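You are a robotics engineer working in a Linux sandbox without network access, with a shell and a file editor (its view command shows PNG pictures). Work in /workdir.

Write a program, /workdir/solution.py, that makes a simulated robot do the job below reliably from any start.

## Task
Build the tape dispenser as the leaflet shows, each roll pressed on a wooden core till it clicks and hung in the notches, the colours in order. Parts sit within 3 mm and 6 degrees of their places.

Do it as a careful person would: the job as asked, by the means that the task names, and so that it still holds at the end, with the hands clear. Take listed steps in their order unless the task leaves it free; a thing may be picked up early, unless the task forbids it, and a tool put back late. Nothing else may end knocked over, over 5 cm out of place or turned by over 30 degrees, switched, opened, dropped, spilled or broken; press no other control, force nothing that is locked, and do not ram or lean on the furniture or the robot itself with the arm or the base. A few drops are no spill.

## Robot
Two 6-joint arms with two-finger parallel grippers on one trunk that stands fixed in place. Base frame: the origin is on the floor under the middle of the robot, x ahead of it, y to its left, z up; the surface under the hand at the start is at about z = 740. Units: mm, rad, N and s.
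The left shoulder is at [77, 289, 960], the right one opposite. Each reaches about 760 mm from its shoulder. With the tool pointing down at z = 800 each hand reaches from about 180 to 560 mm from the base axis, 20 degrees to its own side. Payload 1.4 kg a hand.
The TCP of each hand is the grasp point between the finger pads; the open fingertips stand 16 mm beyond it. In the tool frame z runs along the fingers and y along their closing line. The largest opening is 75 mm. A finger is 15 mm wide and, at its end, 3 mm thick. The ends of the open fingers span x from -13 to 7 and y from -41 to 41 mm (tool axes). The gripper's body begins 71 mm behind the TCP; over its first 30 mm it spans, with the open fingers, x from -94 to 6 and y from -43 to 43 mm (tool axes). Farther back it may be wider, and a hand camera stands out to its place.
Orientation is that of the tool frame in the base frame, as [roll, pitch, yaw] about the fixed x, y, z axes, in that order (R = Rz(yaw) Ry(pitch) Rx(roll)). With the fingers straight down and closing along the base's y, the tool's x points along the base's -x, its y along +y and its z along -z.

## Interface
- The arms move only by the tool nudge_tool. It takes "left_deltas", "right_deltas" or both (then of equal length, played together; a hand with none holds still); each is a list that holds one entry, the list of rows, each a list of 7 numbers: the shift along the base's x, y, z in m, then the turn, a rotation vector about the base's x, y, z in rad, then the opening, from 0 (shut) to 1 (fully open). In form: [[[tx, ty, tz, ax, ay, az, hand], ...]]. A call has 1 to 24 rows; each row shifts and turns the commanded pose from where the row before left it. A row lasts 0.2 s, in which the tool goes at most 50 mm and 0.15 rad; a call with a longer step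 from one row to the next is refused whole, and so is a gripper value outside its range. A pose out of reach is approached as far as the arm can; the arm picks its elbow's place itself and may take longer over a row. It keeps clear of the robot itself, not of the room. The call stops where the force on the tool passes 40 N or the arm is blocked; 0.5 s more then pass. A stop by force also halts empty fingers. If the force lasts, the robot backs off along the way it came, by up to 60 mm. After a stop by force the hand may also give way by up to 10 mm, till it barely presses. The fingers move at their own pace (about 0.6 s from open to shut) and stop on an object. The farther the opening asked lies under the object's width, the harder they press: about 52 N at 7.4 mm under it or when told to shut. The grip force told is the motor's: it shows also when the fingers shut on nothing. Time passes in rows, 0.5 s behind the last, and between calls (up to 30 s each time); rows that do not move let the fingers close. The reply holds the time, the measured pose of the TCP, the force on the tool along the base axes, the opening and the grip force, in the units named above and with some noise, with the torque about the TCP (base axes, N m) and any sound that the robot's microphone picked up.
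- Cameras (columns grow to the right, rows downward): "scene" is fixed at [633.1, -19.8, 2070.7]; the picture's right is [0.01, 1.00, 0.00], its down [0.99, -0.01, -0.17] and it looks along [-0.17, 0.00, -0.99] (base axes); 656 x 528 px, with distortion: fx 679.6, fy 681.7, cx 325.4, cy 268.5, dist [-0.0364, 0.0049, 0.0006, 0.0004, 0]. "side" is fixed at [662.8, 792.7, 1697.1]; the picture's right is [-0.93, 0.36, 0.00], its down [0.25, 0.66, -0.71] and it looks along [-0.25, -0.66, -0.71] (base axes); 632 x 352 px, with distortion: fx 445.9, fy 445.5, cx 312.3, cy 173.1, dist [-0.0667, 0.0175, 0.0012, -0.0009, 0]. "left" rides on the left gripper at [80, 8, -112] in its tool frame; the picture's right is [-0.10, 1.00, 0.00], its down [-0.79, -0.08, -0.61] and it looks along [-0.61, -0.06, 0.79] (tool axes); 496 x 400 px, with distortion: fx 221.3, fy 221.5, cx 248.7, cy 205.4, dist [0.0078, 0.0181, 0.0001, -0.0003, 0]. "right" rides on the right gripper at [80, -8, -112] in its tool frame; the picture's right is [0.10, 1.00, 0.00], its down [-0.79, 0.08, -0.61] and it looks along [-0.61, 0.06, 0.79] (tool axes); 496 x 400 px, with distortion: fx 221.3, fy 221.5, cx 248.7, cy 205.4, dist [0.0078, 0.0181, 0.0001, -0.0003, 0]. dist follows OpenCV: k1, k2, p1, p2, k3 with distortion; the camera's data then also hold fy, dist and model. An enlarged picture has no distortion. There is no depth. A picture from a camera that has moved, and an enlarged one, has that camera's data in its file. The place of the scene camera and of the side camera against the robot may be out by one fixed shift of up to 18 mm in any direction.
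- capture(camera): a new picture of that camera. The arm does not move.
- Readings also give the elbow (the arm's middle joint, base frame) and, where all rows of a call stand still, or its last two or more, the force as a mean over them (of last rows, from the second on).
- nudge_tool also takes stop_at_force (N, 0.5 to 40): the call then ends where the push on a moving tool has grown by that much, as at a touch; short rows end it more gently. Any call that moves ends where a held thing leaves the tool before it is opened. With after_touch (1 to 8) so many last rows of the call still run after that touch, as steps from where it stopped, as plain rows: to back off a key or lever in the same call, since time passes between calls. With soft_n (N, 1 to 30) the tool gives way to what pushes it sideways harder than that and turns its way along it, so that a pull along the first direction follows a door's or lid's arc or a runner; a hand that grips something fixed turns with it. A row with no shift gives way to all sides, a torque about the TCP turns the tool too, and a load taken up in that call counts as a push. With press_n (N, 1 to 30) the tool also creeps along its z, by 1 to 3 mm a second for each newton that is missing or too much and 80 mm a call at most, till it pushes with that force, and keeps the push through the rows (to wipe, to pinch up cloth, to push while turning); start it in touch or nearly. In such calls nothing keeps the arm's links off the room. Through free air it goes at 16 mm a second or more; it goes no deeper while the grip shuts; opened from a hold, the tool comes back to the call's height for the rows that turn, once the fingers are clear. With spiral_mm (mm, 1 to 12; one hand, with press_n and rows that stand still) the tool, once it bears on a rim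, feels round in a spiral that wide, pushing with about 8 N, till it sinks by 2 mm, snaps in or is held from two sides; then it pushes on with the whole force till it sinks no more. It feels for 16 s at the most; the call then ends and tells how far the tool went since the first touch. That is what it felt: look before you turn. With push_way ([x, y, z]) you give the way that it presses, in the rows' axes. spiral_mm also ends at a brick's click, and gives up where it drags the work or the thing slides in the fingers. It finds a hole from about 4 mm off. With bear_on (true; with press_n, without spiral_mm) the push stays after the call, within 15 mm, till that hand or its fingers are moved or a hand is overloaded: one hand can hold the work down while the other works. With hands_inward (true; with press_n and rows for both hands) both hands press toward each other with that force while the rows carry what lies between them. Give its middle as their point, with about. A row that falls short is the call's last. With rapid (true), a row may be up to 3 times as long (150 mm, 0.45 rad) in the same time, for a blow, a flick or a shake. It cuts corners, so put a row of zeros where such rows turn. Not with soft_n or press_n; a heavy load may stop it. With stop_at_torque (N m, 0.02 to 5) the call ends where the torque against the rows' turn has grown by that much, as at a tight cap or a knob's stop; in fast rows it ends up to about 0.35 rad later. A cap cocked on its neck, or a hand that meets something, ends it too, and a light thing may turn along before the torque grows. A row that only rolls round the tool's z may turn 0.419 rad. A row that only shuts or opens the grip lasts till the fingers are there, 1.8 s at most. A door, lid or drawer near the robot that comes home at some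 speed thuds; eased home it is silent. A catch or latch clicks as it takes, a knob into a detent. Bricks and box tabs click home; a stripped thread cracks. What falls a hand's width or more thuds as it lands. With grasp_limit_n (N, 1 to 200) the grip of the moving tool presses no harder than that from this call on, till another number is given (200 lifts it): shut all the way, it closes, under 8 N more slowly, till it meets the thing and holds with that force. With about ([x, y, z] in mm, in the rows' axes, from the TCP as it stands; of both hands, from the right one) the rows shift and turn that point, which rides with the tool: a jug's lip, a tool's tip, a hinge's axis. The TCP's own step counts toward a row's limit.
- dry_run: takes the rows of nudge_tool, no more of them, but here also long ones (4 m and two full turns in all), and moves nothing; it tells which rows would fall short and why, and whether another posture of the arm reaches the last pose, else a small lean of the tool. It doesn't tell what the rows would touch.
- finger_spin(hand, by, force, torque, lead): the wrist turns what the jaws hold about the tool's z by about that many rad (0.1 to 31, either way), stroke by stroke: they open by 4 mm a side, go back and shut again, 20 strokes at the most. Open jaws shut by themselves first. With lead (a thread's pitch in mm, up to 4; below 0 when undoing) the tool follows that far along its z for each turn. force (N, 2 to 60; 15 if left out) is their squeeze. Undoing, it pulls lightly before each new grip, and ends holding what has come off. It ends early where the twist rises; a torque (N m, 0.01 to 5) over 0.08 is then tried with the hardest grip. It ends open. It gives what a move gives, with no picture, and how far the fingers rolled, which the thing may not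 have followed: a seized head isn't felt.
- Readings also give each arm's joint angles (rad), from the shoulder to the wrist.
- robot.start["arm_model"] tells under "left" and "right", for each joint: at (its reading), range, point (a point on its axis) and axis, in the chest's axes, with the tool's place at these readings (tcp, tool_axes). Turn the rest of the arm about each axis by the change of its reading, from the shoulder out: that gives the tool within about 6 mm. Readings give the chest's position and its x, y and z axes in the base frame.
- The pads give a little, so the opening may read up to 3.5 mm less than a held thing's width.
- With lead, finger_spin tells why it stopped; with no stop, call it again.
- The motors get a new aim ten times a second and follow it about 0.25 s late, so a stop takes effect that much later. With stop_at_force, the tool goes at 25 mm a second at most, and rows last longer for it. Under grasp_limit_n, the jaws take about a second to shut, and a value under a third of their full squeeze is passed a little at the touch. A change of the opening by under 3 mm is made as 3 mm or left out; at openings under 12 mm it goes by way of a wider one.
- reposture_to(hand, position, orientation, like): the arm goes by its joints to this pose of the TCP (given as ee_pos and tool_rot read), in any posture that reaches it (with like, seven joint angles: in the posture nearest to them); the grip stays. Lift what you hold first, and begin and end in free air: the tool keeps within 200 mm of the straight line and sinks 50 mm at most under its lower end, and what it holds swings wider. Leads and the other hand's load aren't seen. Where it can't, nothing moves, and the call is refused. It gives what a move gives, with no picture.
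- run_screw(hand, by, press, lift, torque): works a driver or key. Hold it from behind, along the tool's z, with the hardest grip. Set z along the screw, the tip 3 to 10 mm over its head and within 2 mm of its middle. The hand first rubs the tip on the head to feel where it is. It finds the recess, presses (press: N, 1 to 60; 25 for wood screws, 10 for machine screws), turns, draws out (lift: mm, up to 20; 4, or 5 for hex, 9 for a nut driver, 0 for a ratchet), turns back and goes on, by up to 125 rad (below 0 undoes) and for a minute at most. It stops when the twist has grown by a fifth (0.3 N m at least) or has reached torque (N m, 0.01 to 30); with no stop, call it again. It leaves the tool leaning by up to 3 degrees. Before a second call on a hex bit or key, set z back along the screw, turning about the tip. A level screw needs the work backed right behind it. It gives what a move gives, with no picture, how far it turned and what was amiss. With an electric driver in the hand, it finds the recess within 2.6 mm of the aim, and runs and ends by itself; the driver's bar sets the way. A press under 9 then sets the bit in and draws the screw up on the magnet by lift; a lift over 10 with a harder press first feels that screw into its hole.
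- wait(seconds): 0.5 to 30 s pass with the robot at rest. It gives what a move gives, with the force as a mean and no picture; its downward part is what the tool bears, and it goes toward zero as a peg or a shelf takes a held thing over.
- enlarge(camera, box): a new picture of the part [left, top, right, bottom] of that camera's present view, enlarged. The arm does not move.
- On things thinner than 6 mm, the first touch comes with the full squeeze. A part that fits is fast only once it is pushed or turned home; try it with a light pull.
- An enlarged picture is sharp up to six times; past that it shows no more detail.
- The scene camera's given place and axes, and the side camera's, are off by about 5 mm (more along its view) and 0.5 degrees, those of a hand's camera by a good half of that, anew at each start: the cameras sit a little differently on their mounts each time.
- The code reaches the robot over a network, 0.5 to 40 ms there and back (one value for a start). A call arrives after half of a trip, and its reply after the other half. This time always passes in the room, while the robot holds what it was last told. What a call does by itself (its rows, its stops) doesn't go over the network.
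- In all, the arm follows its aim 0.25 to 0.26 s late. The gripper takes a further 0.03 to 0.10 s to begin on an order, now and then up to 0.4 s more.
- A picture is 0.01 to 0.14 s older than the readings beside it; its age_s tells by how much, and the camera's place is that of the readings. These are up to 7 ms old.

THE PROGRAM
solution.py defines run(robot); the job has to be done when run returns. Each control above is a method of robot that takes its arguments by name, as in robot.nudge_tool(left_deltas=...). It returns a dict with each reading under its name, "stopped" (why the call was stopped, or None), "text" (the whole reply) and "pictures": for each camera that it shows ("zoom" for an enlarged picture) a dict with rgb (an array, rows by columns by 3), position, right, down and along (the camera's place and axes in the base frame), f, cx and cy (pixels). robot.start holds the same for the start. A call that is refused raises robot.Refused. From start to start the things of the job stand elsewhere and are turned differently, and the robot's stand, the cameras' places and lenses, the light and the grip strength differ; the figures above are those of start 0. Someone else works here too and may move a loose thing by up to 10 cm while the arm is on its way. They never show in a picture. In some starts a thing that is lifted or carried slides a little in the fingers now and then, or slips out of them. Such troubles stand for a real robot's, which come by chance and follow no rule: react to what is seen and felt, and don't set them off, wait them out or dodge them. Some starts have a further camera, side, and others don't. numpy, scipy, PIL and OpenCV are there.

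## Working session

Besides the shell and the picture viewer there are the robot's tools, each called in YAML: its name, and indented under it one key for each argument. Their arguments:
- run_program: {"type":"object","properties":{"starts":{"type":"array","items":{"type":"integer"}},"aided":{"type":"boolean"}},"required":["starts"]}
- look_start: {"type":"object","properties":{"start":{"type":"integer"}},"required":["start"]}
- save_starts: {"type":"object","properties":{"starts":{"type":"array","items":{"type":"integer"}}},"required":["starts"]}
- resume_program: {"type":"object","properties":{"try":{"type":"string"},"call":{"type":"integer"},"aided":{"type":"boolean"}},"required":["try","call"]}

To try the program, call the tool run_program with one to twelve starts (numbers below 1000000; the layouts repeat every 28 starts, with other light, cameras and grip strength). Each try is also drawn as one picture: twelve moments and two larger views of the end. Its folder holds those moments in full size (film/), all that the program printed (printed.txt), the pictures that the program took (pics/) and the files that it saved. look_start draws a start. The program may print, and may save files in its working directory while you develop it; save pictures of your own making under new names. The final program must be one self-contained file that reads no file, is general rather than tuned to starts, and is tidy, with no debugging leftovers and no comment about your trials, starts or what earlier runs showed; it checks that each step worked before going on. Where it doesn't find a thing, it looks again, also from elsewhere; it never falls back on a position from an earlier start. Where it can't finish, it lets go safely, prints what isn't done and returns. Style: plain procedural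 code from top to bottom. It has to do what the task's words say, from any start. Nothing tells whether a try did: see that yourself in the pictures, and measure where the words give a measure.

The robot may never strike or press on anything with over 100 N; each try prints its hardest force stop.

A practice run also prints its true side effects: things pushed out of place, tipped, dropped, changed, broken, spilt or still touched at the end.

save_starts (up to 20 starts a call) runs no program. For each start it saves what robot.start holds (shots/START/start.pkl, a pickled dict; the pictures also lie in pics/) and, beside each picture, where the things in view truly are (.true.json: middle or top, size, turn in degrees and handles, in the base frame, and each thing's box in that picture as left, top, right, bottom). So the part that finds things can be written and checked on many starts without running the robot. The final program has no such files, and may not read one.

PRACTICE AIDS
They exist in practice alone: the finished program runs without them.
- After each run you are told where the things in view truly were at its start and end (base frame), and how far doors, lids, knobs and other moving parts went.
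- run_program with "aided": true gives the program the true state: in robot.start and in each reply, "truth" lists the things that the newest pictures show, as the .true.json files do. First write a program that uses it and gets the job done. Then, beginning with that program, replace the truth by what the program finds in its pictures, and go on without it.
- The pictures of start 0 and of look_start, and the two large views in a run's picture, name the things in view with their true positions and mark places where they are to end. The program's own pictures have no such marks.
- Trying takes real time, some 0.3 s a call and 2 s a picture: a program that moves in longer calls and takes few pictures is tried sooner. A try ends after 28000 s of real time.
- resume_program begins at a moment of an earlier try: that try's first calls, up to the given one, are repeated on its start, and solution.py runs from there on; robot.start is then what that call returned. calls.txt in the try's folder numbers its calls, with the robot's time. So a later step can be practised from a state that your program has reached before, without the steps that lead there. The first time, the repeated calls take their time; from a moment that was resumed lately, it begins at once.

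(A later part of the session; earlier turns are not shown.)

```bash
cd /workdir && cat src/f_plan.py && cat dev/drop.py dev/hook.py
```

```text
# ---------------------------------------------------------------- choosing hands and grips

HOVER, FINGERTIP, DRAG = 50.0, 16.0, 55.0
TILTS = np.radians(np.r_[-40:40:10, 40:61:5])
SPINS = [flat(0, 0, angle) for angle in np.radians(np.arange(0, 360, 10))]


def new_grip(axes, point, width, cost, spare=14.0, beyond=FINGERTIP):
    """The tool's pose in a part's frame: the point lies that far beyond the TCP, the fingers open by spare."""
    return SimpleNamespace(tool=pose(axes, np.array(point) - beyond * axes[:, 2]), width=width, cost=cost,
                           opening=width + spare, release=width + min(spare, 10))


def cheek_grips():
    """By its faces from above, or, when it lies flat, by its edges."""
    grips = [new_grip(pointing(way * np.pi / 2, tilt), (0, u, v), 10, cost + 0.5 * (tilt - 0.2) ** 2, beyond=0)
             for u, v, cost in ((0, 40, 0), (-25, 32, 0.4), (26, 40, 0.4)) for way in (1, -1) for tilt in TILTS]
    return grips + [new_grip(ry(side * np.pi / 2) @ pointing(way * np.pi / 2, tilt), (side * (6 * abs(tilt) - 3), u, v / 2), v, 3 + tilt ** 2)
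                    for u, v in ((-33, 42), (22, 53)) for side in (1, -1) for way in (1, -1) for tilt in TILTS[1:8:2]]


def rail_grips():
    """By its top edge between two cheeks, or, when it lies flat, by its edges."""
    grips = [new_grip(pointing(yaw, tilt), (x, 0, v), 3, (x / 60) ** 2 + 0.1 * (v - 12) + tilt ** 2)
             for x in GAPS for v in (12, 15) for yaw in (0, np.pi) for tilt in TILTS]
    return grips + [new_grip(rx(side * np.pi / 2) @ pointing(yaw, 0), (x, side * 0.9, 11), 22, 3)
                    for x in GAPS for side in (1, -1) for yaw in (0, np.pi)]


def core_grips():
    """By its body, from above the flange, or from any side when it has fallen."""
    grips = [new_grip(pointing(0, tilt), (0, 0, 9.5 + 6 * abs(np.sin(tilt))), 30.6, 0.5 * tilt ** 2, 20) for tilt in TILTS]
    return grips + [new_grip(pointing(0, tilt), (0, 0, 15), 30.6, 2, 20, 9) for tilt in np.radians((-110, -90, -70, 75, 90))]


def rim_grips(low):
    """By the rim of a roll whose lower face lies at low."""
    return [new_grip(pointing(0, tilt), (0, 0, low + 3 + 6 * abs(np.sin(tilt))), 48, tilt ** 2, 18) for tilt in TILTS]


def face_grips(middle, width, clear, cost):
    """By the two faces of something round, with the fingertips that far from its axis."""
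    return [new_grip(rx(side * np.pi / 2) @ pointing(0), (0, -side * clear, middle), width, cost, 16) for side in (1, -1)]


def hooks():
    """The shut fingers, leant far over, in the hole of a roll; they draw it along its -x."""
    leans = [(tilt, pointing(0, tilt) @ rz(side * np.pi / 2)) for tilt in np.radians((50, 55, 60)) for side in (1, -1)]
    return [new_grip(axes, (25 * tilt - 17.8, 0, 10.4) + 3.5 * axes[:, 0], 0, tilt, 0) for tilt, axes in leans]


def base_grips():
    """By two ribs, with the fingertips in the slots beside them."""
    return [new_grip(pointing(way * np.pi / 2, tilt), (0, y, 9.8 + 5.5 * abs(tilt)), 45.4, (y / 30) ** 2 + tilt ** 2, 8.6)
            for y in (-20, 0, 20) for way in (1, -1) for tilt in TILTS[1:9]]


def add_grips():
    """Gives each shape its grips and the turns under which it looks the same."""
    over = shift(z=7.5) @ pose(rx(np.pi)) @ shift(z=-7.5)
    for shapes, grips, turns in (([BASE], base_grips(), [np.eye(4)]), ([CHEEK], cheek_grips(), [np.eye(4)]),
                                 ([RAIL], rail_grips(), [np.eye(4)]), ([CORE], core_grips(), SPINS),
                                 (ROLLS.values(), rim_grips(0) + face_grips(7.5, 15, 12, 3), SPINS + [over @ spin for spin in SPINS]),
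                                 (SPOOLS.values(), rim_grips(ROLL_SEAT) + face_grips(CORE_MIDDLE, 18, 8.5, 0), SPINS)):
        for shape in shapes:
            shape.grips, shape.turns = grips, turns


def new_goal(seat, where, entry, cost=0.0):
    """A pose in the frame of a seat; on its way down a part first meets the seat entry above that pose."""
    return SimpleNamespace(seat=seat, pose=where, entry=entry, cost=cost)


def hung(x, height, side, aside=0.0):
    """The pose in the base's frame of a roll with its axis that high in the notches; side says where its flange is."""
    return shift(x, NOTCH, SLOT_FLOOR + height) @ pose(ry(side * np.pi / 2)) @ shift(z=aside - CORE_MIDDLE)


def add_places(rack, holder):
    """Gives each shape its stores, where it can be kept, and its seats in the dispenser."""
    CHEEK.stores = [new_goal(rack, shift(x, 0, FLOOR), JIG_TOP - FLOOR) for x in RACK_SLOTS]
    CHEEK.seats = [new_goal(job.base, shift(x, 0, SLOT_FLOOR), BASE_TOP - SLOT_FLOOR) for x in SLOTS]
    RAIL.stores = [new_goal(holder, shift(z=FLOOR), JIG_TOP - FLOOR)]
    RAIL.seats = [new_goal(job.base, shift(0, RAIL_SLOT, SLOT_FLOOR + RAIL_SEAT), 42 - RAIL_SEAT)]
    CORE.stores = [new_goal(job.jig, shift(*hole, JIG_TOP - CORE_PIN), CORE_PIN) for hole in HOLES]
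    for spool, x in zip(SPOOLS.values(), GAPS):
        spool.stores, spool.seats = CORE.stores, [new_goal(job.base, hung(x, NOTCH_SEAT, side), 0) for side in (1, -1)]


def place_of(thing, goals):
    """That one of the goals at which a thing rests, or None."""
    for goal in goals * (not thing.lost and not holder_of(thing)):
        off = inverse(goal.seat.pose @ goal.pose) @ thing.pose
        aligned = off[2, 2] if len(thing.shape.turns) > 1 else np.diag(off).min()
        if aligned > np.cos(0.09) and np.linalg.norm(apply(off, thing.shape.middle) - thing.shape.middle) < 2.8:
            return goal
    return None


def mat_goals(thing, yaws, stance=np.eye(3)):
    """Free places on the mat for a thing in that stance at these turns, the best first."""
    corners, goals = thing.shape.corners @ stance.T, []
    low, high = corners.min(0), corners.max(0)
    footprint = block(np.linspace(low[0], high[0], 21), np.linspace(low[1], high[1], 15), [8])
    for x, y, yaw in itertools.product(range(200, 440, 15), range(45, 190, 15), yaws):
        room = min(distance(other, apply(flat(x, y, yaw), footprint)).min() for other in others(thing))
        if room > 6:
            cost = np.hypot(x - 313, y - 140) / 60 + abs(yaw) + 20 / min(room, 25)
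            goals.append(new_goal(job.mat, flat(x, y, yaw, -low[2]) @ pose(stance), 0, cost))
    return sorted(goals, key=lambda goal: goal.cost)


def rising(tool):
    """The way in which a hand rises: straight up, or slanting outward where the trunk overhangs."""
    ahead = apply(inverse(job.trunk.pose), tool[:3, 3])[0]
    return job.trunk.pose[:3, :3] @ (np.clip((205 - ahead) / 40, 0, 1), 0, 1)


def upward(tool):
    """The way up along which the open fingers slide off a part."""
    way = rising(tool) - (rising(tool) @ tool[:3, 1]) * tool[:3, 1] - 0.01 * tool[:3, 2]
    return way / np.linalg.norm(way)


def strain(arm, links):
    return 8 * max(0.35 - leeway(arm, links), 0) ** 2 + 0.03 * links[5] ** 2


def best_pose(arm, options, opening, things, bound=np.inf, strict=True):
    """Of (cost, tool pose, tag) the cheapest that the arm reaches with room to spare, as (cost, tag)."""
    reached, best = [], (np.inf, None)
    for cost, tool, tag in options:
        links = links_for(arm, tool, 0.05 * strict) if cost < bound and tool[2, 2] < 0.2 else None
        if links is not None:
            reached.append((cost + strain(arm, links), links, tool, tag))
    for cost, links, tool, tag in sorted(reached, key=lambda option: option[0]):
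        if cost >= min(bound, best[0]):
            break
        above = links_for(arm, shift(*HOVER * upward(tool)) @ tool, 0.05 * strict - 0.03)
        room = -9 if above is None else clearance(arm, links, opening, things) + 2 * (not strict)
        room_above = clearance(arm, above, opening, things) if room > 0.4 else -9
        if room_above > 2 * strict:
            cost += 0.5 * max(1 - room / 6, 0) ** 2 + max(1 - room_above / 20, 0) ** 2
            eye = apply(tool, arm.eye[:3, 3]) + HOVER * upward(tool)
            cost += 3 * hides(job.trunk, apply(tool, ring(15, FINGERTIP, sides=6)), eye).mean()
            best = min(best, (cost, tag), key=lambda option: option[0])
    return best


def plan_grasp(arm, thing, grip, bound=np.inf):
    """The cost of taking a resting thing with that grip, and the turn of the thing's frame that goes with it."""
    options = [(0, thing.pose @ spin @ grip.tool, spin) for spin in thing.shape.turns]
    return best_pose(arm, options, grip.opening, others(), bound)


def plan_placing(arm, thing, grip, goals, bound=np.inf, strict=True):
    """The cost of bringing a thing held with that grip to the best of the goals, and that goal."""
    options = [(goal.cost, goal.seat.pose @ goal.pose @ spin @ grip.tool, new_goal(goal.seat, goal.pose @ spin, goal.entry))
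               for goal in goals for spin in thing.shape.turns]
    return best_pose(arm, options, grip.release, others(thing), bound, strict)


def plan_pick(thing, goals):
    """The best (cost, arm, grip, turn) for taking a thing; with goals, such that the same grip brings it there."""
    best = (np.inf, None, None, None)
    for grip, arm in itertools.product(sorted(thing.shape.grips, key=lambda grip: grip.cost), job.arms):
        cost, spin = plan_grasp(arm, thing, grip, best[0] - grip.cost)
        if spin is not None and goals:
            cost += plan_placing(arm, thing, grip, goals, best[0] - grip.cost - cost)[0]
        if cost + grip.cost < best[0]:
            best = cost + grip.cost, arm, grip, spin
    return best


def plan_drag(roll):
    """The best (cost, arm, hook, turn) for drawing a roll over free ground to where it can be taken."""
    best, lying, ways = (np.inf, None, None, None), roll.pose, []
    for spin in roll.shape.turns:
        ground = apply(lying @ spin, np.linspace((-10, 0, 25), (-DRAG, 0, 25), 6))
        if (lying @ spin)[2, 2] > 0.99 and room_for(ground, np.full(6, 25.0), others(roll)) > -1:
            cost = 0.0
            for aside in (-4, 4):
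                roll.pose = lying @ spin @ shift(-DRAG, aside)
                cost += min(plan_pick(roll, [])[0], 5)
            ways.append((cost, spin))
    roll.pose = lying
    for hook, arm in itertools.product(hooks(), job.arms):
        options = [(cost + hook.cost, lying @ spin @ hook.tool, spin) for cost, spin in ways]
        cost, spin = best_pose(arm, options, 0, others(roll), best[0])
        if cost < best[0]:
            best = cost, arm, hook, spin
    return best


def hands_apart(first, second):
    """The least gap between two hands on one part, each given as (tool pose, opening), while either draws back."""
    least = np.inf
    for (tool, opening), (other, other_opening) in ((first, second), (second, first)):
        balls = hand_balls(opening)
        solids = hand_solids(other, other_opening) + [new_thing('camera', EYE_MOUNT, other)]
        for back in (0, 15, 35):
            points = apply(tool @ shift(z=-back), balls[:, :3])
            least = min(least, *((distance(solid, points) - balls[:, 3]).min() for solid in solids))
    return least


def second_grips(giver, goals):
    """Grips with which the other hand can take a held thing, the most useful first, each with its turn."""
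    thing, taker, found = giver.held, partner(giver), []
    first = (inverse(giver.in_hand), giver.grip.release)
    costs = [[grip.cost + plan_placing(arm, thing, grip, goals)[0] for grip in thing.shape.grips] for arm in (taker, giver)]
    last = thing.shape.grips[int(np.argmin(costs[1]))]
    for grip, cost in zip(thing.shape.grips, costs[0]):
        if np.isinf(cost) and np.isinf(min(costs[0])) and np.isfinite(min(costs[1])):
            room = max(hands_apart((grip.tool, grip.release), (spin @ last.tool, last.opening)) for spin in thing.shape.turns[::4])
            cost = grip.cost + 10 / room if room > 3 else np.inf
        for spin in thing.shape.turns[::2] * bool(np.isfinite(cost)):
            room = hands_apart(first, (spin @ grip.tool, grip.opening))
            if room > 2:
                found.append((cost + 10 / min(room, 15), grip, spin))
    return [option[1:] for option in sorted(found, key=lambda option: option[0])]


def plan_meeting(giver, taker_tool, opening):
    """The best (cost, giver's links, taker's links) for a hand-over low above the mat; taker_tool is in the giver's."""
    taker, rng, reached = partner(giver), np.random.default_rng(0), []
    turns = Rotation.random(5000, random_state=0).as_matrix()
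    for axes in turns[(turns[:, 2, 2] < 0.1) & ((turns @ taker_tool[:3, 2])[:, 2] < 0.1)]:
        tool = pose(axes, rng.uniform((200, 20, 90), (560, 150, 200)))
        pair = [links_for(giver, tool, 0.15)]
        if pair[0] is not None:
            pair += [links_for(taker, tool @ taker_tool, 0.15), links_for(giver, tool @ shift(z=-HOVER), 0.1),
                     links_for(taker, tool @ taker_tool @ shift(z=-HOVER), 0.1)]
        if all(links is not None for links in pair):
            over_base = np.linalg.norm(tool[:2, 3] - job.base.pose[:2, 3]) < 110
            reached.append((strain(giver, pair[0]) + strain(taker, pair[1]) + tool[2, 3] / 200 + over_base, pair))
    things = others(giver.held)
    for cost, pair in sorted(reached, key=lambda option: option[0]):
        if min(clearance(arm, links, FULL_OPENING, things) for arm, links in zip((giver, taker) * 2, pair)) > 25 \
                and clearance(taker, pair[1], opening, arm_solids(giver, pair[0])[3:]) > 15:
            return cost, pair[0], pair[3]
    return np.inf, None, None


# ---- development: let things go right after they are lifted
import os
note('cwd',os.getcwd(),os.listdir('.'))
_seed=int(abs(job.__dict__.get('x',0))); DROPPED=[]; MODE=[None]; _rng=[None]
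def _key(t): return (id(t),any(t.shape is s for s in SPOOLS.values()))
def _kind(t): return 'spool' if _key(t)[1] else t.name.split()[-1]
def _drop(arm):
    DROPPED.append(_key(arm.held)); w=arm.width; name=_kind(arm.held)
    note('DROP',name,'from',_mid(arm.held).round(1),'call',NC[0]); LOG.append(dict(kind='drop',n=NC[0],name=name,pose=arm.held.pose.copy()))
    job.robot.nudge_tool(**{arm.name+'_deltas':[[[0,0,0,0,0,0,min((w+6)/75,1)]]*3]})
    set_opening(arm,0)
    note('NOT DROPPED')
_db=draw_back
def draw_back(arm,way):
    if arm.held and _kind(arm.held) in MODE[0] and _key(arm.held) not in DROPPED:
        _db(arm,np.asarray(way)*_rng[0].uniform(.7,1)); return _drop(arm)
    return _db(arm,way)
_search=search
def search(p):
    lost=[t for t in job.things if t.lost and t.pose[:3,3].any()]
    LOG.append(dict(kind='search',n=NC[0],things=[(t.name,_shape_name(t.shape),t.pose.copy(),t.lost,t.fallen,t.on and t.on.name) for t in job.things],truth=TRUTH[0],bench=BENCH[0]))
    try: _search(p)
    finally:
        for t in lost:
            q=_true(t); note('FOUND' if not t.lost else 'LOST',t.name,'on',t.on and t.on.name,_mid(t).round(1),_err(t),q and q['yaw'])
            if t.lost: raise SystemError('given up')
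_os=open_steps
def open_steps():
    S=_os()
    if 'cheek' in MODE[0] or 'rail' in MODE[0]: return [s for s in S if s[1] is fit_part]
    S=[s for s in S if s[1] is press_roll]
    for t in job.rolls:
        if _key(t)[1] and (t.lost or holder_of(t) or t.on is not job.mat): return [('aside',_aside,(t,))]
    return S
def _aside(t):
    put_down(t,mat_goals(t,[0.0])[:20])
_run2=run
def run(robot):
    h=int(abs(robot.start['pictures']['scene']['position'][0])*1000); _rng[0]=np.random.default_rng(h)
    MODE[0]=MODES
    _run2(robot)
FINAL_LOOK=False
MODES=('core','roll','spool')


# ---- development hooks (never in the final program)
import pickle, time, traceback, copy, functools
np.set_printoptions(precision=2,suppress=True,linewidth=200)
LOG=[]; NP=[0]; NC=[0]; RT=[0.0]; T0=time.time()
_out=open('debug.txt','w'); _print=print
def note(*a): _print(*a,file=_out,flush=True)
def print(*a): note('PRINT',*a); _print('[%d]'%NC[0],*a)
def _small(p): 
    q=copy.copy(p); q.rgb=cv2.imencode('.jpg',np.clip(p.rgb[...,::-1],0,255).astype('u1'),[1,95,cv2.IMWRITE_JPEG_SAMPLING_FACTOR,cv2.IMWRITE_JPEG_SAMPLING_FACTOR_444])[1]
    for k in list(vars(q)):
        if k not in('rgb','f','centre','size','told','pose','support','n'): delattr(q,k)
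    return q
def _shape_name(s):
    for k,v in globals().items():
        if v is s: return k
    for k in('ROLLS','SPOOLS'):
        for c,v in globals()[k].items():
            if v is s: return '%s[%r]'%(k,c)
def _x(x): return '[%.1f %.1f %.1f | %.1f %.1f %.1f]'%(*x[:3],*np.degrees(x[3:]))
TRUTH=[None]; BENCH=[None]
def _mid(t): return apply(t.pose,t.shape.middle)
def _tl(tr): return tr['things'] if isinstance(tr,dict) else tr
def _true(t,tr=None):
    tr=tr or TRUTH[0]
    if not tr or BENCH[0] is None: return None
    key=t.name.replace(' roll',' tape')
    c=[(np.linalg.norm(apply(inverse(BENCH[0]),q['centre'])-_mid(t)),k,q) for k,q in enumerate(_tl(tr)) if key in q['name']]
    return min(c)[2] if c else None
def _err(t,axes=None):
    q=_true(t)
    if not q: return ''
    e=_mid(t)-apply(inverse(BENCH[0]),np.array(q['centre'])+(0,0,.5*(t.name=='cheek')))
    return 'ERR %s tilt %s/%.1f'%(e if axes is None else e@axes,q.get('tilt'),np.degrees(np.arccos(min(abs(t.pose[2,2]),1))))
def _register():
    tr=job.robot.start.get('truth')
    if not tr: return
    r=[q for q in _tl(tr) if q['name']=='notched cheek']; yaw=np.radians(r[0]['yaw'])
    BENCH[0]=flat(0,0,yaw,740); BENCH[0][:2,3]=inverse(job.trunk.pose)[:2,3]+inverse(job.trunk.pose)[:2,:2]@(300,100)-rz(yaw)[:2,:2]@(300,100)
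    for k in range(3):
        e=[np.array(q['centre'])-apply(BENCH[0],_mid(t)) for t in job.cheeks+job.rolls+job.cores+[job.base,job.rail] for q in [_true(t,tr)] if q]
        m=np.median(e,axis=0); e=np.array(e); ok=np.linalg.norm((e-m)[:,:2],axis=1)<2
        BENCH[0][:2,3]+=(e[ok].mean(0) if ok.any() else m)[:2]
    note('registered',np.abs(e[:,:2]).max(0))
class _Robot:
    def __init__(s,r): s.r=r; s.start=r.start; s.Refused=r.Refused
    def __getattr__(s,k):
        def f(**a):
            NC[0]+=1; r=getattr(s.r,k)(**a); RT[0]=r.get('time_s',RT[0])
            if 'left_contact_force' in r: s.last=r
            if k in('capture','enlarge'): TRUTH[0]=r.get('truth')
            return r
        return f
_photograph=photograph
def photograph(camera,box=None):
    p=_photograph(camera,box); NP[0]+=1; p.n=NC[0]
    if camera not in('left','right'): LOG.append(dict(kind='scene',pic=_small(p),cam=camera))
    return p
_sight=sight
def sight(arm,*a,**k):
    before=tool_now(arm); p=_sight(arm,*a,**k); d=gap(tool_now(arm),before)
    note('    sight %d %s n=%d jump'%(p.n,arm.name,p.support),_x(d),'tcp',tool_now(arm)[:3,3].round(1),'w %.1f'%arm.width)
    LOG.append(dict(kind='sight',pic=_small(p),cam=arm.name,eye=arm.eye.copy(),width=arm.width,held=arm.held and arm.held.name,in_hand=arm.in_hand,
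       things=[(t.name,_shape_name(t.shape),t.pose.copy()) for t in job.things],fits=[],truth=TRUTH[0],bench=BENCH[0]))
    p.entry=LOG[-1]
    return p
_fit=fit
def fit(thing,pictures,doubt,frame=None,blockers=None):
    f=_fit(thing,pictures,doubt,frame,blockers)
    if len(pictures)==1 and hasattr(pictures[0],'entry'):
        note('      fit %s %.2f/%d'%(thing.name,f.score,f.seen),_x(f.x),'+-',f.doubt[:3].round(1),_err(new_thing(thing.name,thing.shape,f.pose),pictures[0].tool[:3,:3] if holder_of(thing) else None))
        pictures[0].entry['fits'].append(dict(name=thing.name,shape=_shape_name(thing.shape),first=thing.pose.copy(),pose=f.pose,camera=pictures[0].pose.copy(),doubt=doubt,frame=frame,score=f.score))
    return f
_send=send
def send(arm,aims):
    c=NC[0]
    try: st=_send(arm,aims)
    except Trouble:
        note('      send %d TROUBLE'%NC[0],'w %.1f'%arm.width,[l for l in arm.heard.split('\n') if 'stopped' in l or 'heard' in l],'tcp',tool_now(arm)[:3,3].round()); raise
    r=job.robot.last; aim=joints_for(arm.side,aims[-1])
    txt=[l for l in arm.heard.split('\n') if l.strip() and not l.startswith(('time_s','left_','right_','chest ','stops so far','left joints allow','right joints allow'))]
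    F=np.array(r[arm.name+'_contact_force'])
    if aim is not None:
        lag=(aim-arm.motors)*1e3
        if VERBOSE or txt or st: note('      send %d %s lag'%(NC[0],arm.name[0]),lag.round().astype(int),'F',F.round().astype(int),'w %.1f'%arm.width,' | '.join(txt)[:150])
    LOG.append(dict(kind='send',n=NC[0],arm=arm.name,aim=aim,motors=arm.motors.copy(),F=F,M=r[arm.name+'_wrist_torque'],stopped=st,text=arm.heard if txt or st else '',lag=arm.lag.copy()))
    return st
VERBOSE=False
def _traced(name,depth,after=None):
    g=globals()[name]
    def f(*a,**k):
        note('  '*depth+'%s %s  (call %d, t %.0f, real %.0f)'%(name,' '.join(str(getattr(x,'name',x)) for x in a if hasattr(x,'name') or isinstance(x,(str,float,int))),NC[0],RT[0],time.time()-T0))
        r=g(*a,**k)
        if after: note('  '*depth+' ->',after(r,*a))
        return r
    globals()[name]=f
for _n in('fit_part','press_roll','hang_roll','stand_core','search','place_base','put_down','look_again','drag','inspect','leave'):
    if _n in globals(): _traced(_n,0)
_traced('find_everything',0,lambda r,s:_register())
_ch=check_hold
def check_hold(arm,p,*a):
    r=_ch(arm,p,*a); note('      hold',_x(gap(arm.in_hand@arm.grip.tool,np.eye(4))),_err(arm.held,p.tool[:3,:3]),'SUSPECT'*int(r)); return r
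_traced('pick',1,lambda r,th,arm,grip,spin:'tilt %d w %.1f in-hand %s'%(np.degrees(np.arccos(-tool_now(arm)[2,2])),arm.width,_x(gap(arm.in_hand@grip.tool,np.eye(4)))))
_traced('hand_over',1,lambda r,g,goals:'w %.1f in-hand %s'%(partner(g).width,_x(gap(partner(g).in_hand@partner(g).grip.tool,np.eye(4)))))
_traced('line_up',1,lambda r,arm,goal,*a:_x(offset(arm,goal)))
_traced('bear_down',1,lambda r,arm,goal,*a:_x(offset(arm,goal))+' F %s'%np.round(job.robot.last[arm.name+'_contact_force']))
_traced('let_go',1); _traced('confirm',1)
_glide=glide
def glide(arm,goal,step=10.0):
    t=tool_now(arm); r=_glide(arm,goal,step); x=gap(tool_now(arm),goal); LOG.append(dict(kind='glide',miss=x,way=gap(goal,t),q=arm.motors.copy()))
    if np.linalg.norm(x[:3])>4: note('      glide %.0f q3 %.2f miss'%(np.linalg.norm(gap(goal,t)[:3]),arm.motors[2]),_x(x))
    return r
_leave=leave
def leave():
    _leave()
    if FINAL_LOOK:
        tiles=look_from_above(); LOG.append(dict(kind='final',things=[(t.name,_shape_name(t.shape),t.pose.copy()) for t in job.things]))
        note('final',' '.join('%s %.2f/%d'%(t.name[:5],f.score,f.seen) for t in others() if t.shape.grips for f in [_fit(t,tiles,play_of(t))]))
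FINAL_LOOK=True
def dump(): pickle.dump(LOG,open('log.pkl','wb'))
_run=run
def run(robot):
    try: _run(_Robot(robot))
    except Exception: print(traceback.format_exc()[-700:]); note(traceback.format_exc())
    note('END call %d t %.0f real %.0f cpu %.0f'%(NC[0],RT[0],time.time()-T0,time.process_time())); dump()
```

```bash
cd /workdir && cat src/d_arm.py
```

```text
# ---------------------------------------------------------------- the arms: what is read, and what is true

JOINT_DOUBT = np.array([1.5, 1.2, 1.5, 2.0, 2.0, 2.0]) * 1e-3
# Per joint: offset of the reading, sag per N m, play under load, play against the last way of turning.
LINK_MEAN = np.r_[np.zeros(6), 0, 0.001, 0.001, 0.006, 0.002, 0, np.zeros(6), -0.003, np.full(5, -0.0007)]
LINK_DOUBT = np.r_[np.full(6, 0.04), 1e-6, 0.002, 0.002, np.full(3, 0.005), 1e-6, np.full(5, 0.002), np.full(6, 0.001)]
STAND_DOUBT, EYE_DOUBT = np.array([15, 15, 6, 0.015, 0.015, 0.02]), np.array([3, 3, 3, 0.005, 0.005, 0.005])
FRICTION = np.array([0.005, 0.014, 0.007, 0.006, 0.006, 0.006])
LAG_MEAN, LAG_DOUBT = np.r_[0, -0.004, np.zeros(4), FRICTION], np.diag(np.tile(FRICTION / 3, 2) ** 2)


def new_arm(name, start):
    """An arm as read at the start, with a first guess of where its shoulder and its camera sit."""
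    side = 1.0 if name == 'left' else -1.0
    arm = SimpleNamespace(name=name, side=side, motors=None, slack=np.zeros(6), link_fit=LINK_MEAN.copy(),
                          drift=np.zeros(6), views=[], opening=FULL_OPENING, held=None, grip=None, in_hand=None, heard='',
                          lag=LAG_MEAN, lag_doubt=LAG_DOUBT.copy(), aim=None,
                          eye_doubt=EYE_DOUBT, doubt=np.diag(np.r_[LINK_DOUBT, STAND_DOUBT, EYE_DOUBT] ** 2))
    read_arm(arm, start)
    arm.lens = prepare(start['pictures'][name])
    arm.shoulder = arm.first_shoulder = shift(60, 300 * side, 960 - TABLE_HEIGHT)
    arm.rest = resting_place(arm, start['pictures']['scene']['position'])
    arm.eye = arm.first_eye = inverse(chain(side, arm.motors)[0]) @ arm.lens.told
    return arm


def read_arm(arm, reply):
    """Takes the motors' angles from a reply, sharpened by the finer reading of the tool's place."""
    motors = np.array(reply[arm.name + '_joint angles'], float)[[0, 1, 3, 4, 5, 6]]
    tool, points, axes = chain(arm.side, motors)
    read = pose(Rotation.from_euler('xyz', reply[arm.name + '_tool_rot']).as_matrix(), reply[arm.name + '_ee_pos'])
    weights = np.array([0.01, 0.01, 0.01, 1, 1, 1])
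    motors += np.linalg.lstsq(np.r_[jacobian(points, axes, tool[:3, 3]) * weights[:, None], np.eye(6)],
                              np.r_[gap(read, tool) * weights, np.zeros(6)], rcond=None)[0]
    if arm.motors is not None:
        arm.slack = np.clip(arm.slack + (motors - arm.motors) / 0.004, -1, 1)
    arm.motors, arm.width = motors, reply[arm.name + '_grip_width']


def link_terms(arm, motors, slack):
    load = gravity_load(arm.side, motors)
    return np.array([np.ones(6), load, np.tanh(load / 0.05), slack])


def link_error(arm, terms):
    return (arm.link_fit.reshape(4, 6) * terms).sum(0)


def links_now(arm):
    """The true angles of the links."""
    return arm.motors + link_error(arm, link_terms(arm, arm.motors, arm.slack)) + arm.drift


def stand(arm):
    """The base frame, as far as this arm goes, in the frame of the mat."""
    return arm.shoulder @ shift(-60, -300 * arm.side, -960)


def arm_chain(arm, links):
    frame = stand(arm)
    tool, points, axes = chain(arm.side, links)
    return frame @ tool, apply(frame, points), axes @ frame[:3, :3].T


def tool_now(arm):
    return arm_chain(arm, links_now(arm))[0]


def leeway(arm, links):
    """How far the joints are from their stops, and the elbow from being straight."""
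    motors = links - arm.link_fit[:6]
    return min((motors - JOINT_LOW).min(), (JOINT_HIGH - motors).min(), (min(links[2], motors[2]) - STRAIGHT) / 2)


def links_for(arm, tool, margin=0.01):
    """The links' angles for a true pose of the tool, or None where it is out of reach."""
    links = joints_for(arm.side, inverse(stand(arm)) @ tool)
    return links if links is not None and leeway(arm, links) > margin else None


def camera_model(arm, motors, terms):
    """Where the hand's camera is expected, how that depends on the fitted figures, and the scatter left."""
    tool, points, axes = arm_chain(arm, motors + link_error(arm, terms))
    camera = tool @ arm.eye
    by_joint = jacobian(points, axes, camera[:3, 3])
    J = np.hstack([np.tile(by_joint, 4) * terms.ravel(), lever(camera[:3, 3] - arm.shoulder[:3, 3]),
                   np.kron(np.eye(2), tool[:3, :3]) @ lever(arm.eye[:3, 3])])
    return camera, J, by_joint * JOINT_DOUBT ** 2 @ by_joint.T + np.diag([0.3] * 3 + [0.001] * 3) ** 2


def calibrate(arm):
    """Fits the joints' errors and the places of shoulder and camera to all views of the grid so far."""
    prior = np.r_[LINK_DOUBT, STAND_DOUBT, arm.eye_doubt] ** -2.0
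    for round_number in range(4 if len(arm.views) < 12 else 1):
        off = np.r_[arm.link_fit - LINK_MEAN, gap(arm.shoulder, arm.first_shoulder),
                    gap(arm.eye @ inverse(arm.first_eye), np.eye(4))]
        H, pull = np.diag(prior), -prior * off
        for view in arm.views:
            camera, J, scatter = camera_model(arm, view.motors, view.terms)
            error, weight = gap(view.camera, camera), np.linalg.inv(scatter + view.doubt)
            if round_number > 1 or len(arm.views) >= 12:
                weight /= 1 + error @ weight @ error / 40
            H, pull = H + J.T @ weight @ J, pull + J.T @ weight @ error
        arm.doubt = np.linalg.inv(H)
        step = arm.doubt @ pull
        arm.link_fit = arm.link_fit + step[:24]
        arm.shoulder, arm.eye = twist(arm.shoulder, step[24:30]), twist(np.eye(4), step[30:]) @ arm.eye


def sight(arm, points=None):
    """A picture of the hand's camera, enlarged around the points; the grid in it corrects the arm's pose."""
    terms = link_terms(arm, arm.motors, arm.slack)
    guess, J, scatter = camera_model(arm, arm.motors, terms)
    box, arm.lens.pose = None, guess
    if points is not None:
        pixels = np.clip(project(arm.lens, points), 0, arm.lens.size)
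        half = np.clip(np.max(np.ptp(pixels, axis=0) / arm.lens.size) / 2 + 0.06, 0.3, 0.5) * arm.lens.size
        middle = np.clip((pixels.min(0) + pixels.max(0)) / 2, half, arm.lens.size - half)
        box = np.r_[middle - half, middle + half]
    picture = photograph(arm.name, box)
    picture.hand = hand_solids(guess @ inverse(arm.eye), arm.width)
    grid = localise(picture, grid_lines(picture), guess, J @ arm.doubt @ J.T + scatter)
    picture.support = grid.count if grid else 0
    if picture.support > 300:
        arm.views = [view for view in arm.views if np.abs(view.motors - arm.motors).max() > 0.1
                     or view.terms[3, 0] * terms[3, 0] < 0][-50:]
        arm.views.append(SimpleNamespace(motors=arm.motors, terms=terms, camera=grid.camera, doubt=grid.doubt))
        calibrate(arm)
    if not picture.support:
        picture.pose = tool_now(arm) @ arm.eye
    take_bearing(arm, picture)
    return picture


def take_bearing(arm, picture):
    """Puts the arm, and what it holds, where its camera is in a picture just taken."""
    picture.tool, arm.drift = picture.pose @ inverse(arm.eye), np.zeros(6)
    tool, joints, axes = arm_chain(arm, links_now(arm))
    weights = np.array([1, 1, 1, 200, 200, 200])
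    by_joint = jacobian(joints, axes, tool[:3, 3]) * weights[:, None]
    arm.drift = np.linalg.solve(by_joint.T @ by_joint + 100 * np.eye(6), by_joint.T @ (gap(picture.tool, tool) * weights))
    picture.hand = hand_solids(picture.tool, arm.width) + arm_solids(partner(arm))
    if arm.held:
        arm.held.pose = picture.tool @ arm.in_hand


def partner(arm):
    return job.arms[arm is job.arms[0]]


# ---------------------------------------------------------------- moving

STILL = np.array([0.5, 0.6, 0.8, 1.3, 1.8, 3.0]) * 1e-3
STIFFNESS = np.array([80.0, 80.0, 80.0, 40.0, 10.0, 10.0])
LAG_SCATTER, AIM_SCATTER = np.array([1.5, 1.5, 2.0, 2.0, 2.0, 2.0]) * 1e-3, np.array([0.5] * 3 + [0.002] * 3)


def reset_aim(arm):
    """Tells the arm to stay where it is, so that the commanded pose, on which all rows build, is known."""
    arm.aim = chain(arm.side, arm.motors)[0]
    try:
        read_arm(arm, job.robot.reposture_to(hand=arm.name, position=arm.aim[:3, 3].tolist(),
                                             orientation=Rotation.from_matrix(arm.aim[:3, :3]).as_euler('xyz').tolist(),
                                             like=np.insert(arm.motors, 2, 0).tolist()))
    except job.robot.Refused:
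        arm.lag_doubt[:6, :6] += np.diag(FRICTION ** 2)


def check_grip(arm):
    """Tells by the fingers' opening whether the held thing is there."""
    if abs(arm.width - arm.grip.width + 1) > 1.2 + 0.06 * arm.grip.width:
        thing, arm.held = arm.held, None
        thing.lost = thing.fallen = True
        raise Trouble(f'the {thing.name} is not in the {arm.name} hand')


def send(arm, aims):
    """Plays commanded poses as rows. Returns why the robot stopped, or None."""
    rows, last = [], arm.aim
    for aim in aims:
        for step in between(last, aim, 48, 0.14):
            x = gap(step, last)
            rows.append([*(x[:3] / 1000).tolist(), *x[3:].tolist(), float(arm.opening / FULL_OPENING)])
            last = step
    arm.heard, stopped = '', None
    for first in range(0, len(rows), 24):
        if not stopped:
            try:
                reply = job.robot.nudge_tool(**{arm.name + '_deltas': [rows[first:first + 24]]})
            except job.robot.Refused as refusal:
                reset_aim(arm)
                raise Trouble(f'a move of the {arm.name} arm is refused') from refusal
            read_arm(arm, reply)
            arm.heard, stopped = arm.heard + reply['text'], reply['stopped'] or 'out of reach' in reply['text']
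    arm.aim = last
    if stopped:
        reset_aim(arm)
    if arm.held:
        arm.held.pose = tool_now(arm) @ arm.in_hand
        check_grip(arm)
    return stopped


def learn_lag(arm, missed, moving, travelled):
    """Updates each joint's offset and friction by how far it stopped from where it should."""
    tool, points, axes = chain(arm.side, arm.motors)
    by_aim = np.linalg.pinv(jacobian(points, axes, tool[:3, 3]) / AIM_SCATTER[:, None])
    moved, doubt = moving != 0, arm.lag_doubt + np.diag(np.tile(0.03 * FRICTION ** 2, 2)) * (travelled + 0.03)
    rows, scatter = np.c_[np.eye(6), np.diag(moving)][moved], (by_aim @ by_aim.T + np.diag(LAG_SCATTER ** 2))[moved][:, moved]
    weight = np.linalg.inv(rows @ doubt @ rows.T + scatter)
    gain = doubt @ rows.T @ weight / (1 + missed[moved] @ weight @ missed[moved] / 40)
    arm.lag, arm.lag_doubt = arm.lag + gain @ missed[moved], doubt - gain @ rows @ doubt
    arm.lag[6:] = np.clip(arm.lag[6:], 0.3 * FRICTION, 2.5 * FRICTION)


def follow(arm, path, learn=True, push=0.0):
    """Leads the links along a list of angles, commanding each motor ahead by its friction and its play.

    push is the torque that each joint is to give besides.
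    """
    links, motors, slack, moving, aims = links_now(arm), arm.motors, arm.slack, np.zeros(6), []
    first = links
    for goal, torque in zip(path, push * np.ones((len(path), 6))):
        way = np.sign(goal - links) * (np.abs(goal - links) > STILL)
        links, slack, moving = np.where(way, goal, links), np.where(way, way, slack), np.where(way, way, moving)
        wanted = links - arm.drift - link_error(arm, link_terms(arm, links - arm.link_fit[:6], slack))
        motors = np.where(moving, wanted, motors)
        aims.append(np.clip(motors + arm.lag[:6] + moving * arm.lag[6:] + torque / STIFFNESS, JOINT_LOW, JOINT_HIGH))
        aims[-1][2] = max(aims[-1][2], STRAIGHT - 0.05)
    stopped = send(arm, [chain(arm.side, aim)[0] for aim in aims])
    if learn and not stopped and moving.any():
        learn_lag(arm, motors - arm.motors, moving, min(np.linalg.norm((links - first)[1:]), 1.0))
    return stopped


def straight_path(arm, goal, step):
    """Link angles along a straight line to a true pose of the tool; the last 4 mm go slowly."""
    start = tool_now(arm)
    x = gap(goal, start)
    length = max(np.linalg.norm(x[:3]), 150 * np.linalg.norm(x[3:]), 1e-6)
    left = [length - way for way in np.arange(step, length - 4, step)] + [min(length, 4) * k for k in (0.9, 0.5, 0.2, 0)]
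    path = [links_for(arm, twist(start, x * (1 - rest / length)), -0.03) for rest in left]
    if any(links is None for links in path):
        raise Trouble(f'the {arm.name} hand cannot reach its goal')
    return path


def glide(arm, goal, step=10.0):
    """Moves the tool along a straight line to a true pose. After a wide miss the joints' lag is learnt afresh."""
    lag = arm.lag
    follow(arm, straight_path(arm, goal, step))
    if np.linalg.norm(gap(tool_now(arm), goal)[:3]) > 7:
        arm.lag, arm.lag_doubt = (lag + LAG_MEAN) / 2, LAG_DOUBT.copy()
        reset_aim(arm)


def settle(arm, goal, point, tolerance):
    """Nudges the tool till a point of it is read near its place; the tolerance, along the goal's axes, widens as it goes."""
    for widening in np.linspace(1, 3, 9):
        x = gap(inverse(goal) @ tool_now(arm) @ shift(*point), shift(*point))
        if np.linalg.norm(x[:3] / tolerance) < widening and np.linalg.norm(x[3:]) < 0.015 * widening:
            break
        glide(arm, goal)


def set_opening(arm, opening):
    """Moves the fingers, with the motors of the arm relieved."""
    arm.opening = float(np.clip(opening, 0, FULL_OPENING))
    if send(arm, [chain(arm.side, arm.motors + arm.lag[:6])[0]] * 2):
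        send(arm, [arm.aim] * 2)


# ---------------------------------------------------------------- keeping clear

def hand_balls(opening):
    fingers = FINGER_BALLS + (0, opening / 2, 0, 0)
    return np.r_[fingers, fingers * (1, -1, 1, 1), BODY_BALLS]


def limb_solid(start, end, hinge, shape=LIMB):
    along = (end - start) / np.linalg.norm(end - start)
    return new_thing('arm', shape, pose(np.c_[hinge, np.cross(along, hinge), along], start))


def arm_solids(arm, links=None, opening=None):
    """The hand and the arm as things to keep clear of."""
    tool, joints, axes = arm_chain(arm, links_now(arm) if links is None else links)
    solids = hand_solids(tool, arm.width if opening is None else opening) + [new_thing('camera', EYE_MOUNT, tool)]
    solids.append(limb_solid(joints[4], joints[4] + arm.side * axes[4], axes[1], WRIST))
    return solids + [limb_solid(start, end, axes[1]) for start, end in (joints[1:3], joints[2:4])]


def room_for(points, radii, things):
    """The least gap between balls and the things, or the table."""
    least, middle = (points[:, 2] - radii).min(), points.mean(0)
    reach = (np.linalg.norm(points - middle, axis=1) + radii).max()
    for thing in things:
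        centre = apply(thing.pose, thing.shape.middle)
        if np.linalg.norm(centre - middle) < reach + thing.shape.radius + 30:
            near = np.linalg.norm(points - centre, axis=1) - radii < thing.shape.radius + min(least, 60)
            if near.any():
                least = min(least, (distance(thing, points[near]) - radii[near]).min())
    return least


def clearance(arm, links, opening, things, load=None, floor=0.0):
    """The least gap between hand or arm and the things; load is points carried, in the tool's frame."""
    tool, joints, axes = arm_chain(arm, links)
    balls = hand_balls(opening)
    if load is not None:
        balls = np.r_[balls, np.c_[load, np.full(len(load), 2.0)]]
    points = apply(tool, balls[:, :3])
    limb = np.r_[np.linspace(joints[2], joints[3], 6), joints[4] + np.outer((0, 62), arm.side * axes[4])]
    as_read, joints, axes = chain(arm.side, links - arm.link_fit[:6])
    body = [new_thing('trunk', TRUNK, np.eye(4)), limb_solid(joints[1], joints[2], axes[1])]
    return min(room_for(points, balls[:, 3], things), room_for(limb, np.full(len(limb), 48.0), things),
               (points[:, 2] - balls[:, 3]).min() - floor, room_for(apply(as_read, balls[:, :3]), balls[:, 3], body))


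def strides(first, last):
    """How many rows an arm takes between two sets of angles."""
    return np.max(np.abs(last - first) * (18, 18, 16, 12, 11, 9))


def sweep(first, last):
    count = int(strides(first, last)) + 1
    return [first + (last - first) * k / count for k in range(1, count + 1)]


def raised(arm, links, lift):
    """The same pose of the tool, higher up, and as much nearer or farther as the arm needs."""
    tool = arm_chain(arm, links)[0]
    outward = tool[:2, 3] - arm.shoulder[:2, 3]
    for back in (0, 20, 40, -30, 70, -60, 100):
        higher = links_for(arm, shift(*(-back * outward / np.linalg.norm(outward)), lift) @ tool)
        if higher is not None:
            return higher
    return links


def detour(start, goal, free):
    """Stops on a way between two sets of angles, found by growing random trees from both ends; or None."""
    rng, trees = np.random.default_rng(0), ([[start]], [[goal]])
    for side in (0, 1) * 1500:
        way = trees[side][rng.integers(len(trees[side]))]
        way = way + [np.clip(way[-1] + rng.normal(0, rng.uniform(0.05, 0.4), 6), JOINT_LOW + 0.15, JOINT_HIGH - 0.15)]
        if way[-1][2] > STRAIGHT + 0.1 and free(*way[-2:]):
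            trees[side].append(way)
            rest = min(trees[1 - side], key=lambda other: strides(other[-1], way[-1]))
            if free(way[-1], rest[-1]):
                stops = rest + way[::-1] if side else way + rest[::-1]
                for index in range(len(stops) - 2, 0, -1):
                    if free(stops[index - 1], stops[index + 1]):
                        del stops[index]
                return stops
    return None


def route(arm, goal):
    """Stops, as link angles, on a way to goal above all loose things; or None."""
    start, things = links_now(arm), others(arm.held) + arm_solids(partner(arm))
    load = apply(arm.in_hand, arm.held.shape.skin) if arm.held else None
    opening = max(arm.width, arm.opening)
    ends = [(end, clearance(arm, end, opening, things, load, 35) - 2) for end in (start, goal)]

    def free(first, last, widening=3.0):
        return all(clearance(arm, links, opening, things, load, 35)
                   > min(14, *(room + widening * strides(links, end) for end, room in ends)) for links in sweep(first, last))

    high = np.array([0, -0.1, 1.65, 1.45, np.pi / 2, 0])
    vias = [[]] + [[raised(arm, start, a), raised(arm, goal, b)]
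                   for a, b in ((30, 30), (60, 0), (0, 60), (70, 70), (130, 50), (50, 130), (140, 140))]
    vias += [[raised(arm, start, lift), high + start * (1, 0, 0, 0, 0, 0), high + goal * (1, 0, 0, 0, 0, 0),
              raised(arm, goal, lift)] for lift in (40, 100)]
    for via in vias:
        if all(map(free, [start, *via], [*via, goal])):
            return [start, *via, goal]
    return detour(start, goal, free) or detour(start, goal, lambda first, last: free(first, last, 0.7))


def travel(arm, goal):
    """Takes the arm through free air to the given link angles, slowing down at each stop on the way."""
    for _ in range(3):
        stops, path = None if goal is None else route(arm, goal), []
        if stops is None:
            raise Trouble(f'the {arm.name} arm finds no free way')
        arm.drift = np.zeros(6)
        for first, last in zip(stops, stops[1:]):
            leg = sweep(first, last)
            step = (last - first) / len(leg)
            path += [first + 0.35 * step, *leg[:-1], last - 0.3 * step, last - 0.08 * step]
        if not follow(arm, path + [goal]):
            x = gap(tool_now(arm), arm_chain(arm, goal)[0])
            if np.linalg.norm(x[:3]) < 15 and np.linalg.norm(x[3:]) < 0.07:
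                return
            reset_aim(arm)
    raise Trouble(f'the {arm.name} arm is held up on its way')


def resting_place(arm, eye):
    """The angles with which the arm, folded away to its own side, hides least of the bench from that eye."""
    spots = apply(stand(arm), plane_points((200, -400), (700, 300), 40, TABLE_HEIGHT).reshape(-1, 3))
    postures = [np.array([-swing, -0.3, 1.6, 1.45, np.pi / 2, 0.0]) for swing in (1.0, 1.3, 1.6, 0.6, 2.0)]
    hidden = [np.any([hides(solid, spots, apply(stand(arm), eye)) for solid in arm_solids(arm, links)], axis=0).mean()
              for links in postures]
    return postures[int(np.argmin(hidden + 0.01 * np.arange(len(postures))))]


def park(arm):
    """Takes the arm out of the other's way and the scene camera's view."""
    if np.abs(arm.motors - arm.rest).max() > 0.1:
        travel(arm, arm.rest + arm.link_fit[:6])


def mat_agreement(picture, slip):
    """How much of a picture shows the mat where it should, were its camera shifted by slip."""
    moved = SimpleNamespace(**{**vars(picture), 'pose': slip @ picture.pose, 'hand': []})
    pixels = plane_points((8, 8), picture.size - 8, 8)[..., :2].reshape(-1, 2)
    ways = rays(picture, pixels) @ picture.pose[:3, :3].T
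    spots = moved.pose[:3, 3] + ways * (picture.pose[2, 3] / np.maximum(-ways[:, 2:], 0.05))
    expected = np.all((spots[:, :2] > MAT_LOW) & (spots[:, :2] < MAT_HIGH), axis=1)
    expected[expected] = in_view(moved, spots[expected], others())
    return expected @ (2 * sample(mat_mask(picture), pixels) - 1)


def count_squares(arm, pictures):
    """The grid repeats itself; the outline of the mat tells whether the arm's views are a square out."""
    slips = [shift(x, y) for x in (0, -50, 50) for y in (0, -50, 50)]
    slip = max(slips, key=lambda slip: sum(mat_agreement(picture, slip) for picture in pictures[:5]) - 20 * slip[:2, 3].any())
    if slip[:2, 3].any():
        for view in arm.views:
            view.camera = slip @ view.camera
        for picture in pictures:
            for placed in [picture] + picture.hand[:3]:
                placed.pose = slip @ placed.pose
        calibrate(arm)
        arm.drift = np.zeros(6)


def gauge_fingers(arm, pictures):
    """Fixes the camera's place in the hand by where its pictures show the open fingers."""
    views = [SimpleNamespace(**{**vars(picture), 'pose': arm.first_eye, 'hand': []}) for picture in pictures]
    found = fit(new_thing('jaws', JAWS, np.eye(4)), views, EYE_DOUBT * (1.3, 1.3, 1.5, 1, 1, 1), blockers=[])
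    if found.score > 0.55:
        arm.first_eye, arm.eye_doubt = inverse(found.pose) @ arm.first_eye, found.doubt * (0.3, 0.3, 0.3, 1, 1, 1)
        calibrate(arm)
        arm.drift = np.zeros(6)


def survey(arm):
    """Looks at the grid from varied postures till the arm is calibrated. Returns the pictures."""
    rng, postures, pictures = np.random.default_rng(1), [], []
    for _ in range(3000):
        place = rng.uniform((0, -20, 120), (640, 170, 180))
        outward = np.arctan2(*(place - arm.shoulder[:3, 3])[1::-1])
        lean = pointing(outward + rng.uniform(-1.6, 1.6), rng.uniform(-0.5, 0.3)) @ rx(rng.uniform(-0.35, 0.35))
        camera, links = pose(lean, place) @ arm.eye, links_for(arm, pose(lean, place), 0.12)
        centre = camera[:2, 3] - camera[:2, 2] * camera[2, 3] / camera[2, 2]
        if links is not None and np.all((centre > MAT_LOW + 70) & (centre < MAT_HIGH - 70)) \
                and clearance(arm, links, FULL_OPENING, others()) > 50:
            postures.append(links)
        if len(postures) == 60:
            break
    visited = []
    park(partner(arm))
    while postures and len(arm.views) < 8 and len(visited) < 14:
        novelty = [min((np.linalg.norm(links - old) for old in visited), default=-np.linalg.norm(links[4:] - (1.57, 0)))
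                   for links in postures]
        visited.append(postures.pop(int(np.argmax(novelty))))
        travel(arm, visited[-1])
        pictures += [picture for picture in [sight(arm)] if picture.support]
        count_squares(arm, pictures)
    if len(arm.views) < 4:
        raise Trouble(f'the {arm.name} hand does not find the grid')
    gauge_fingers(arm, pictures)
    return pictures
```

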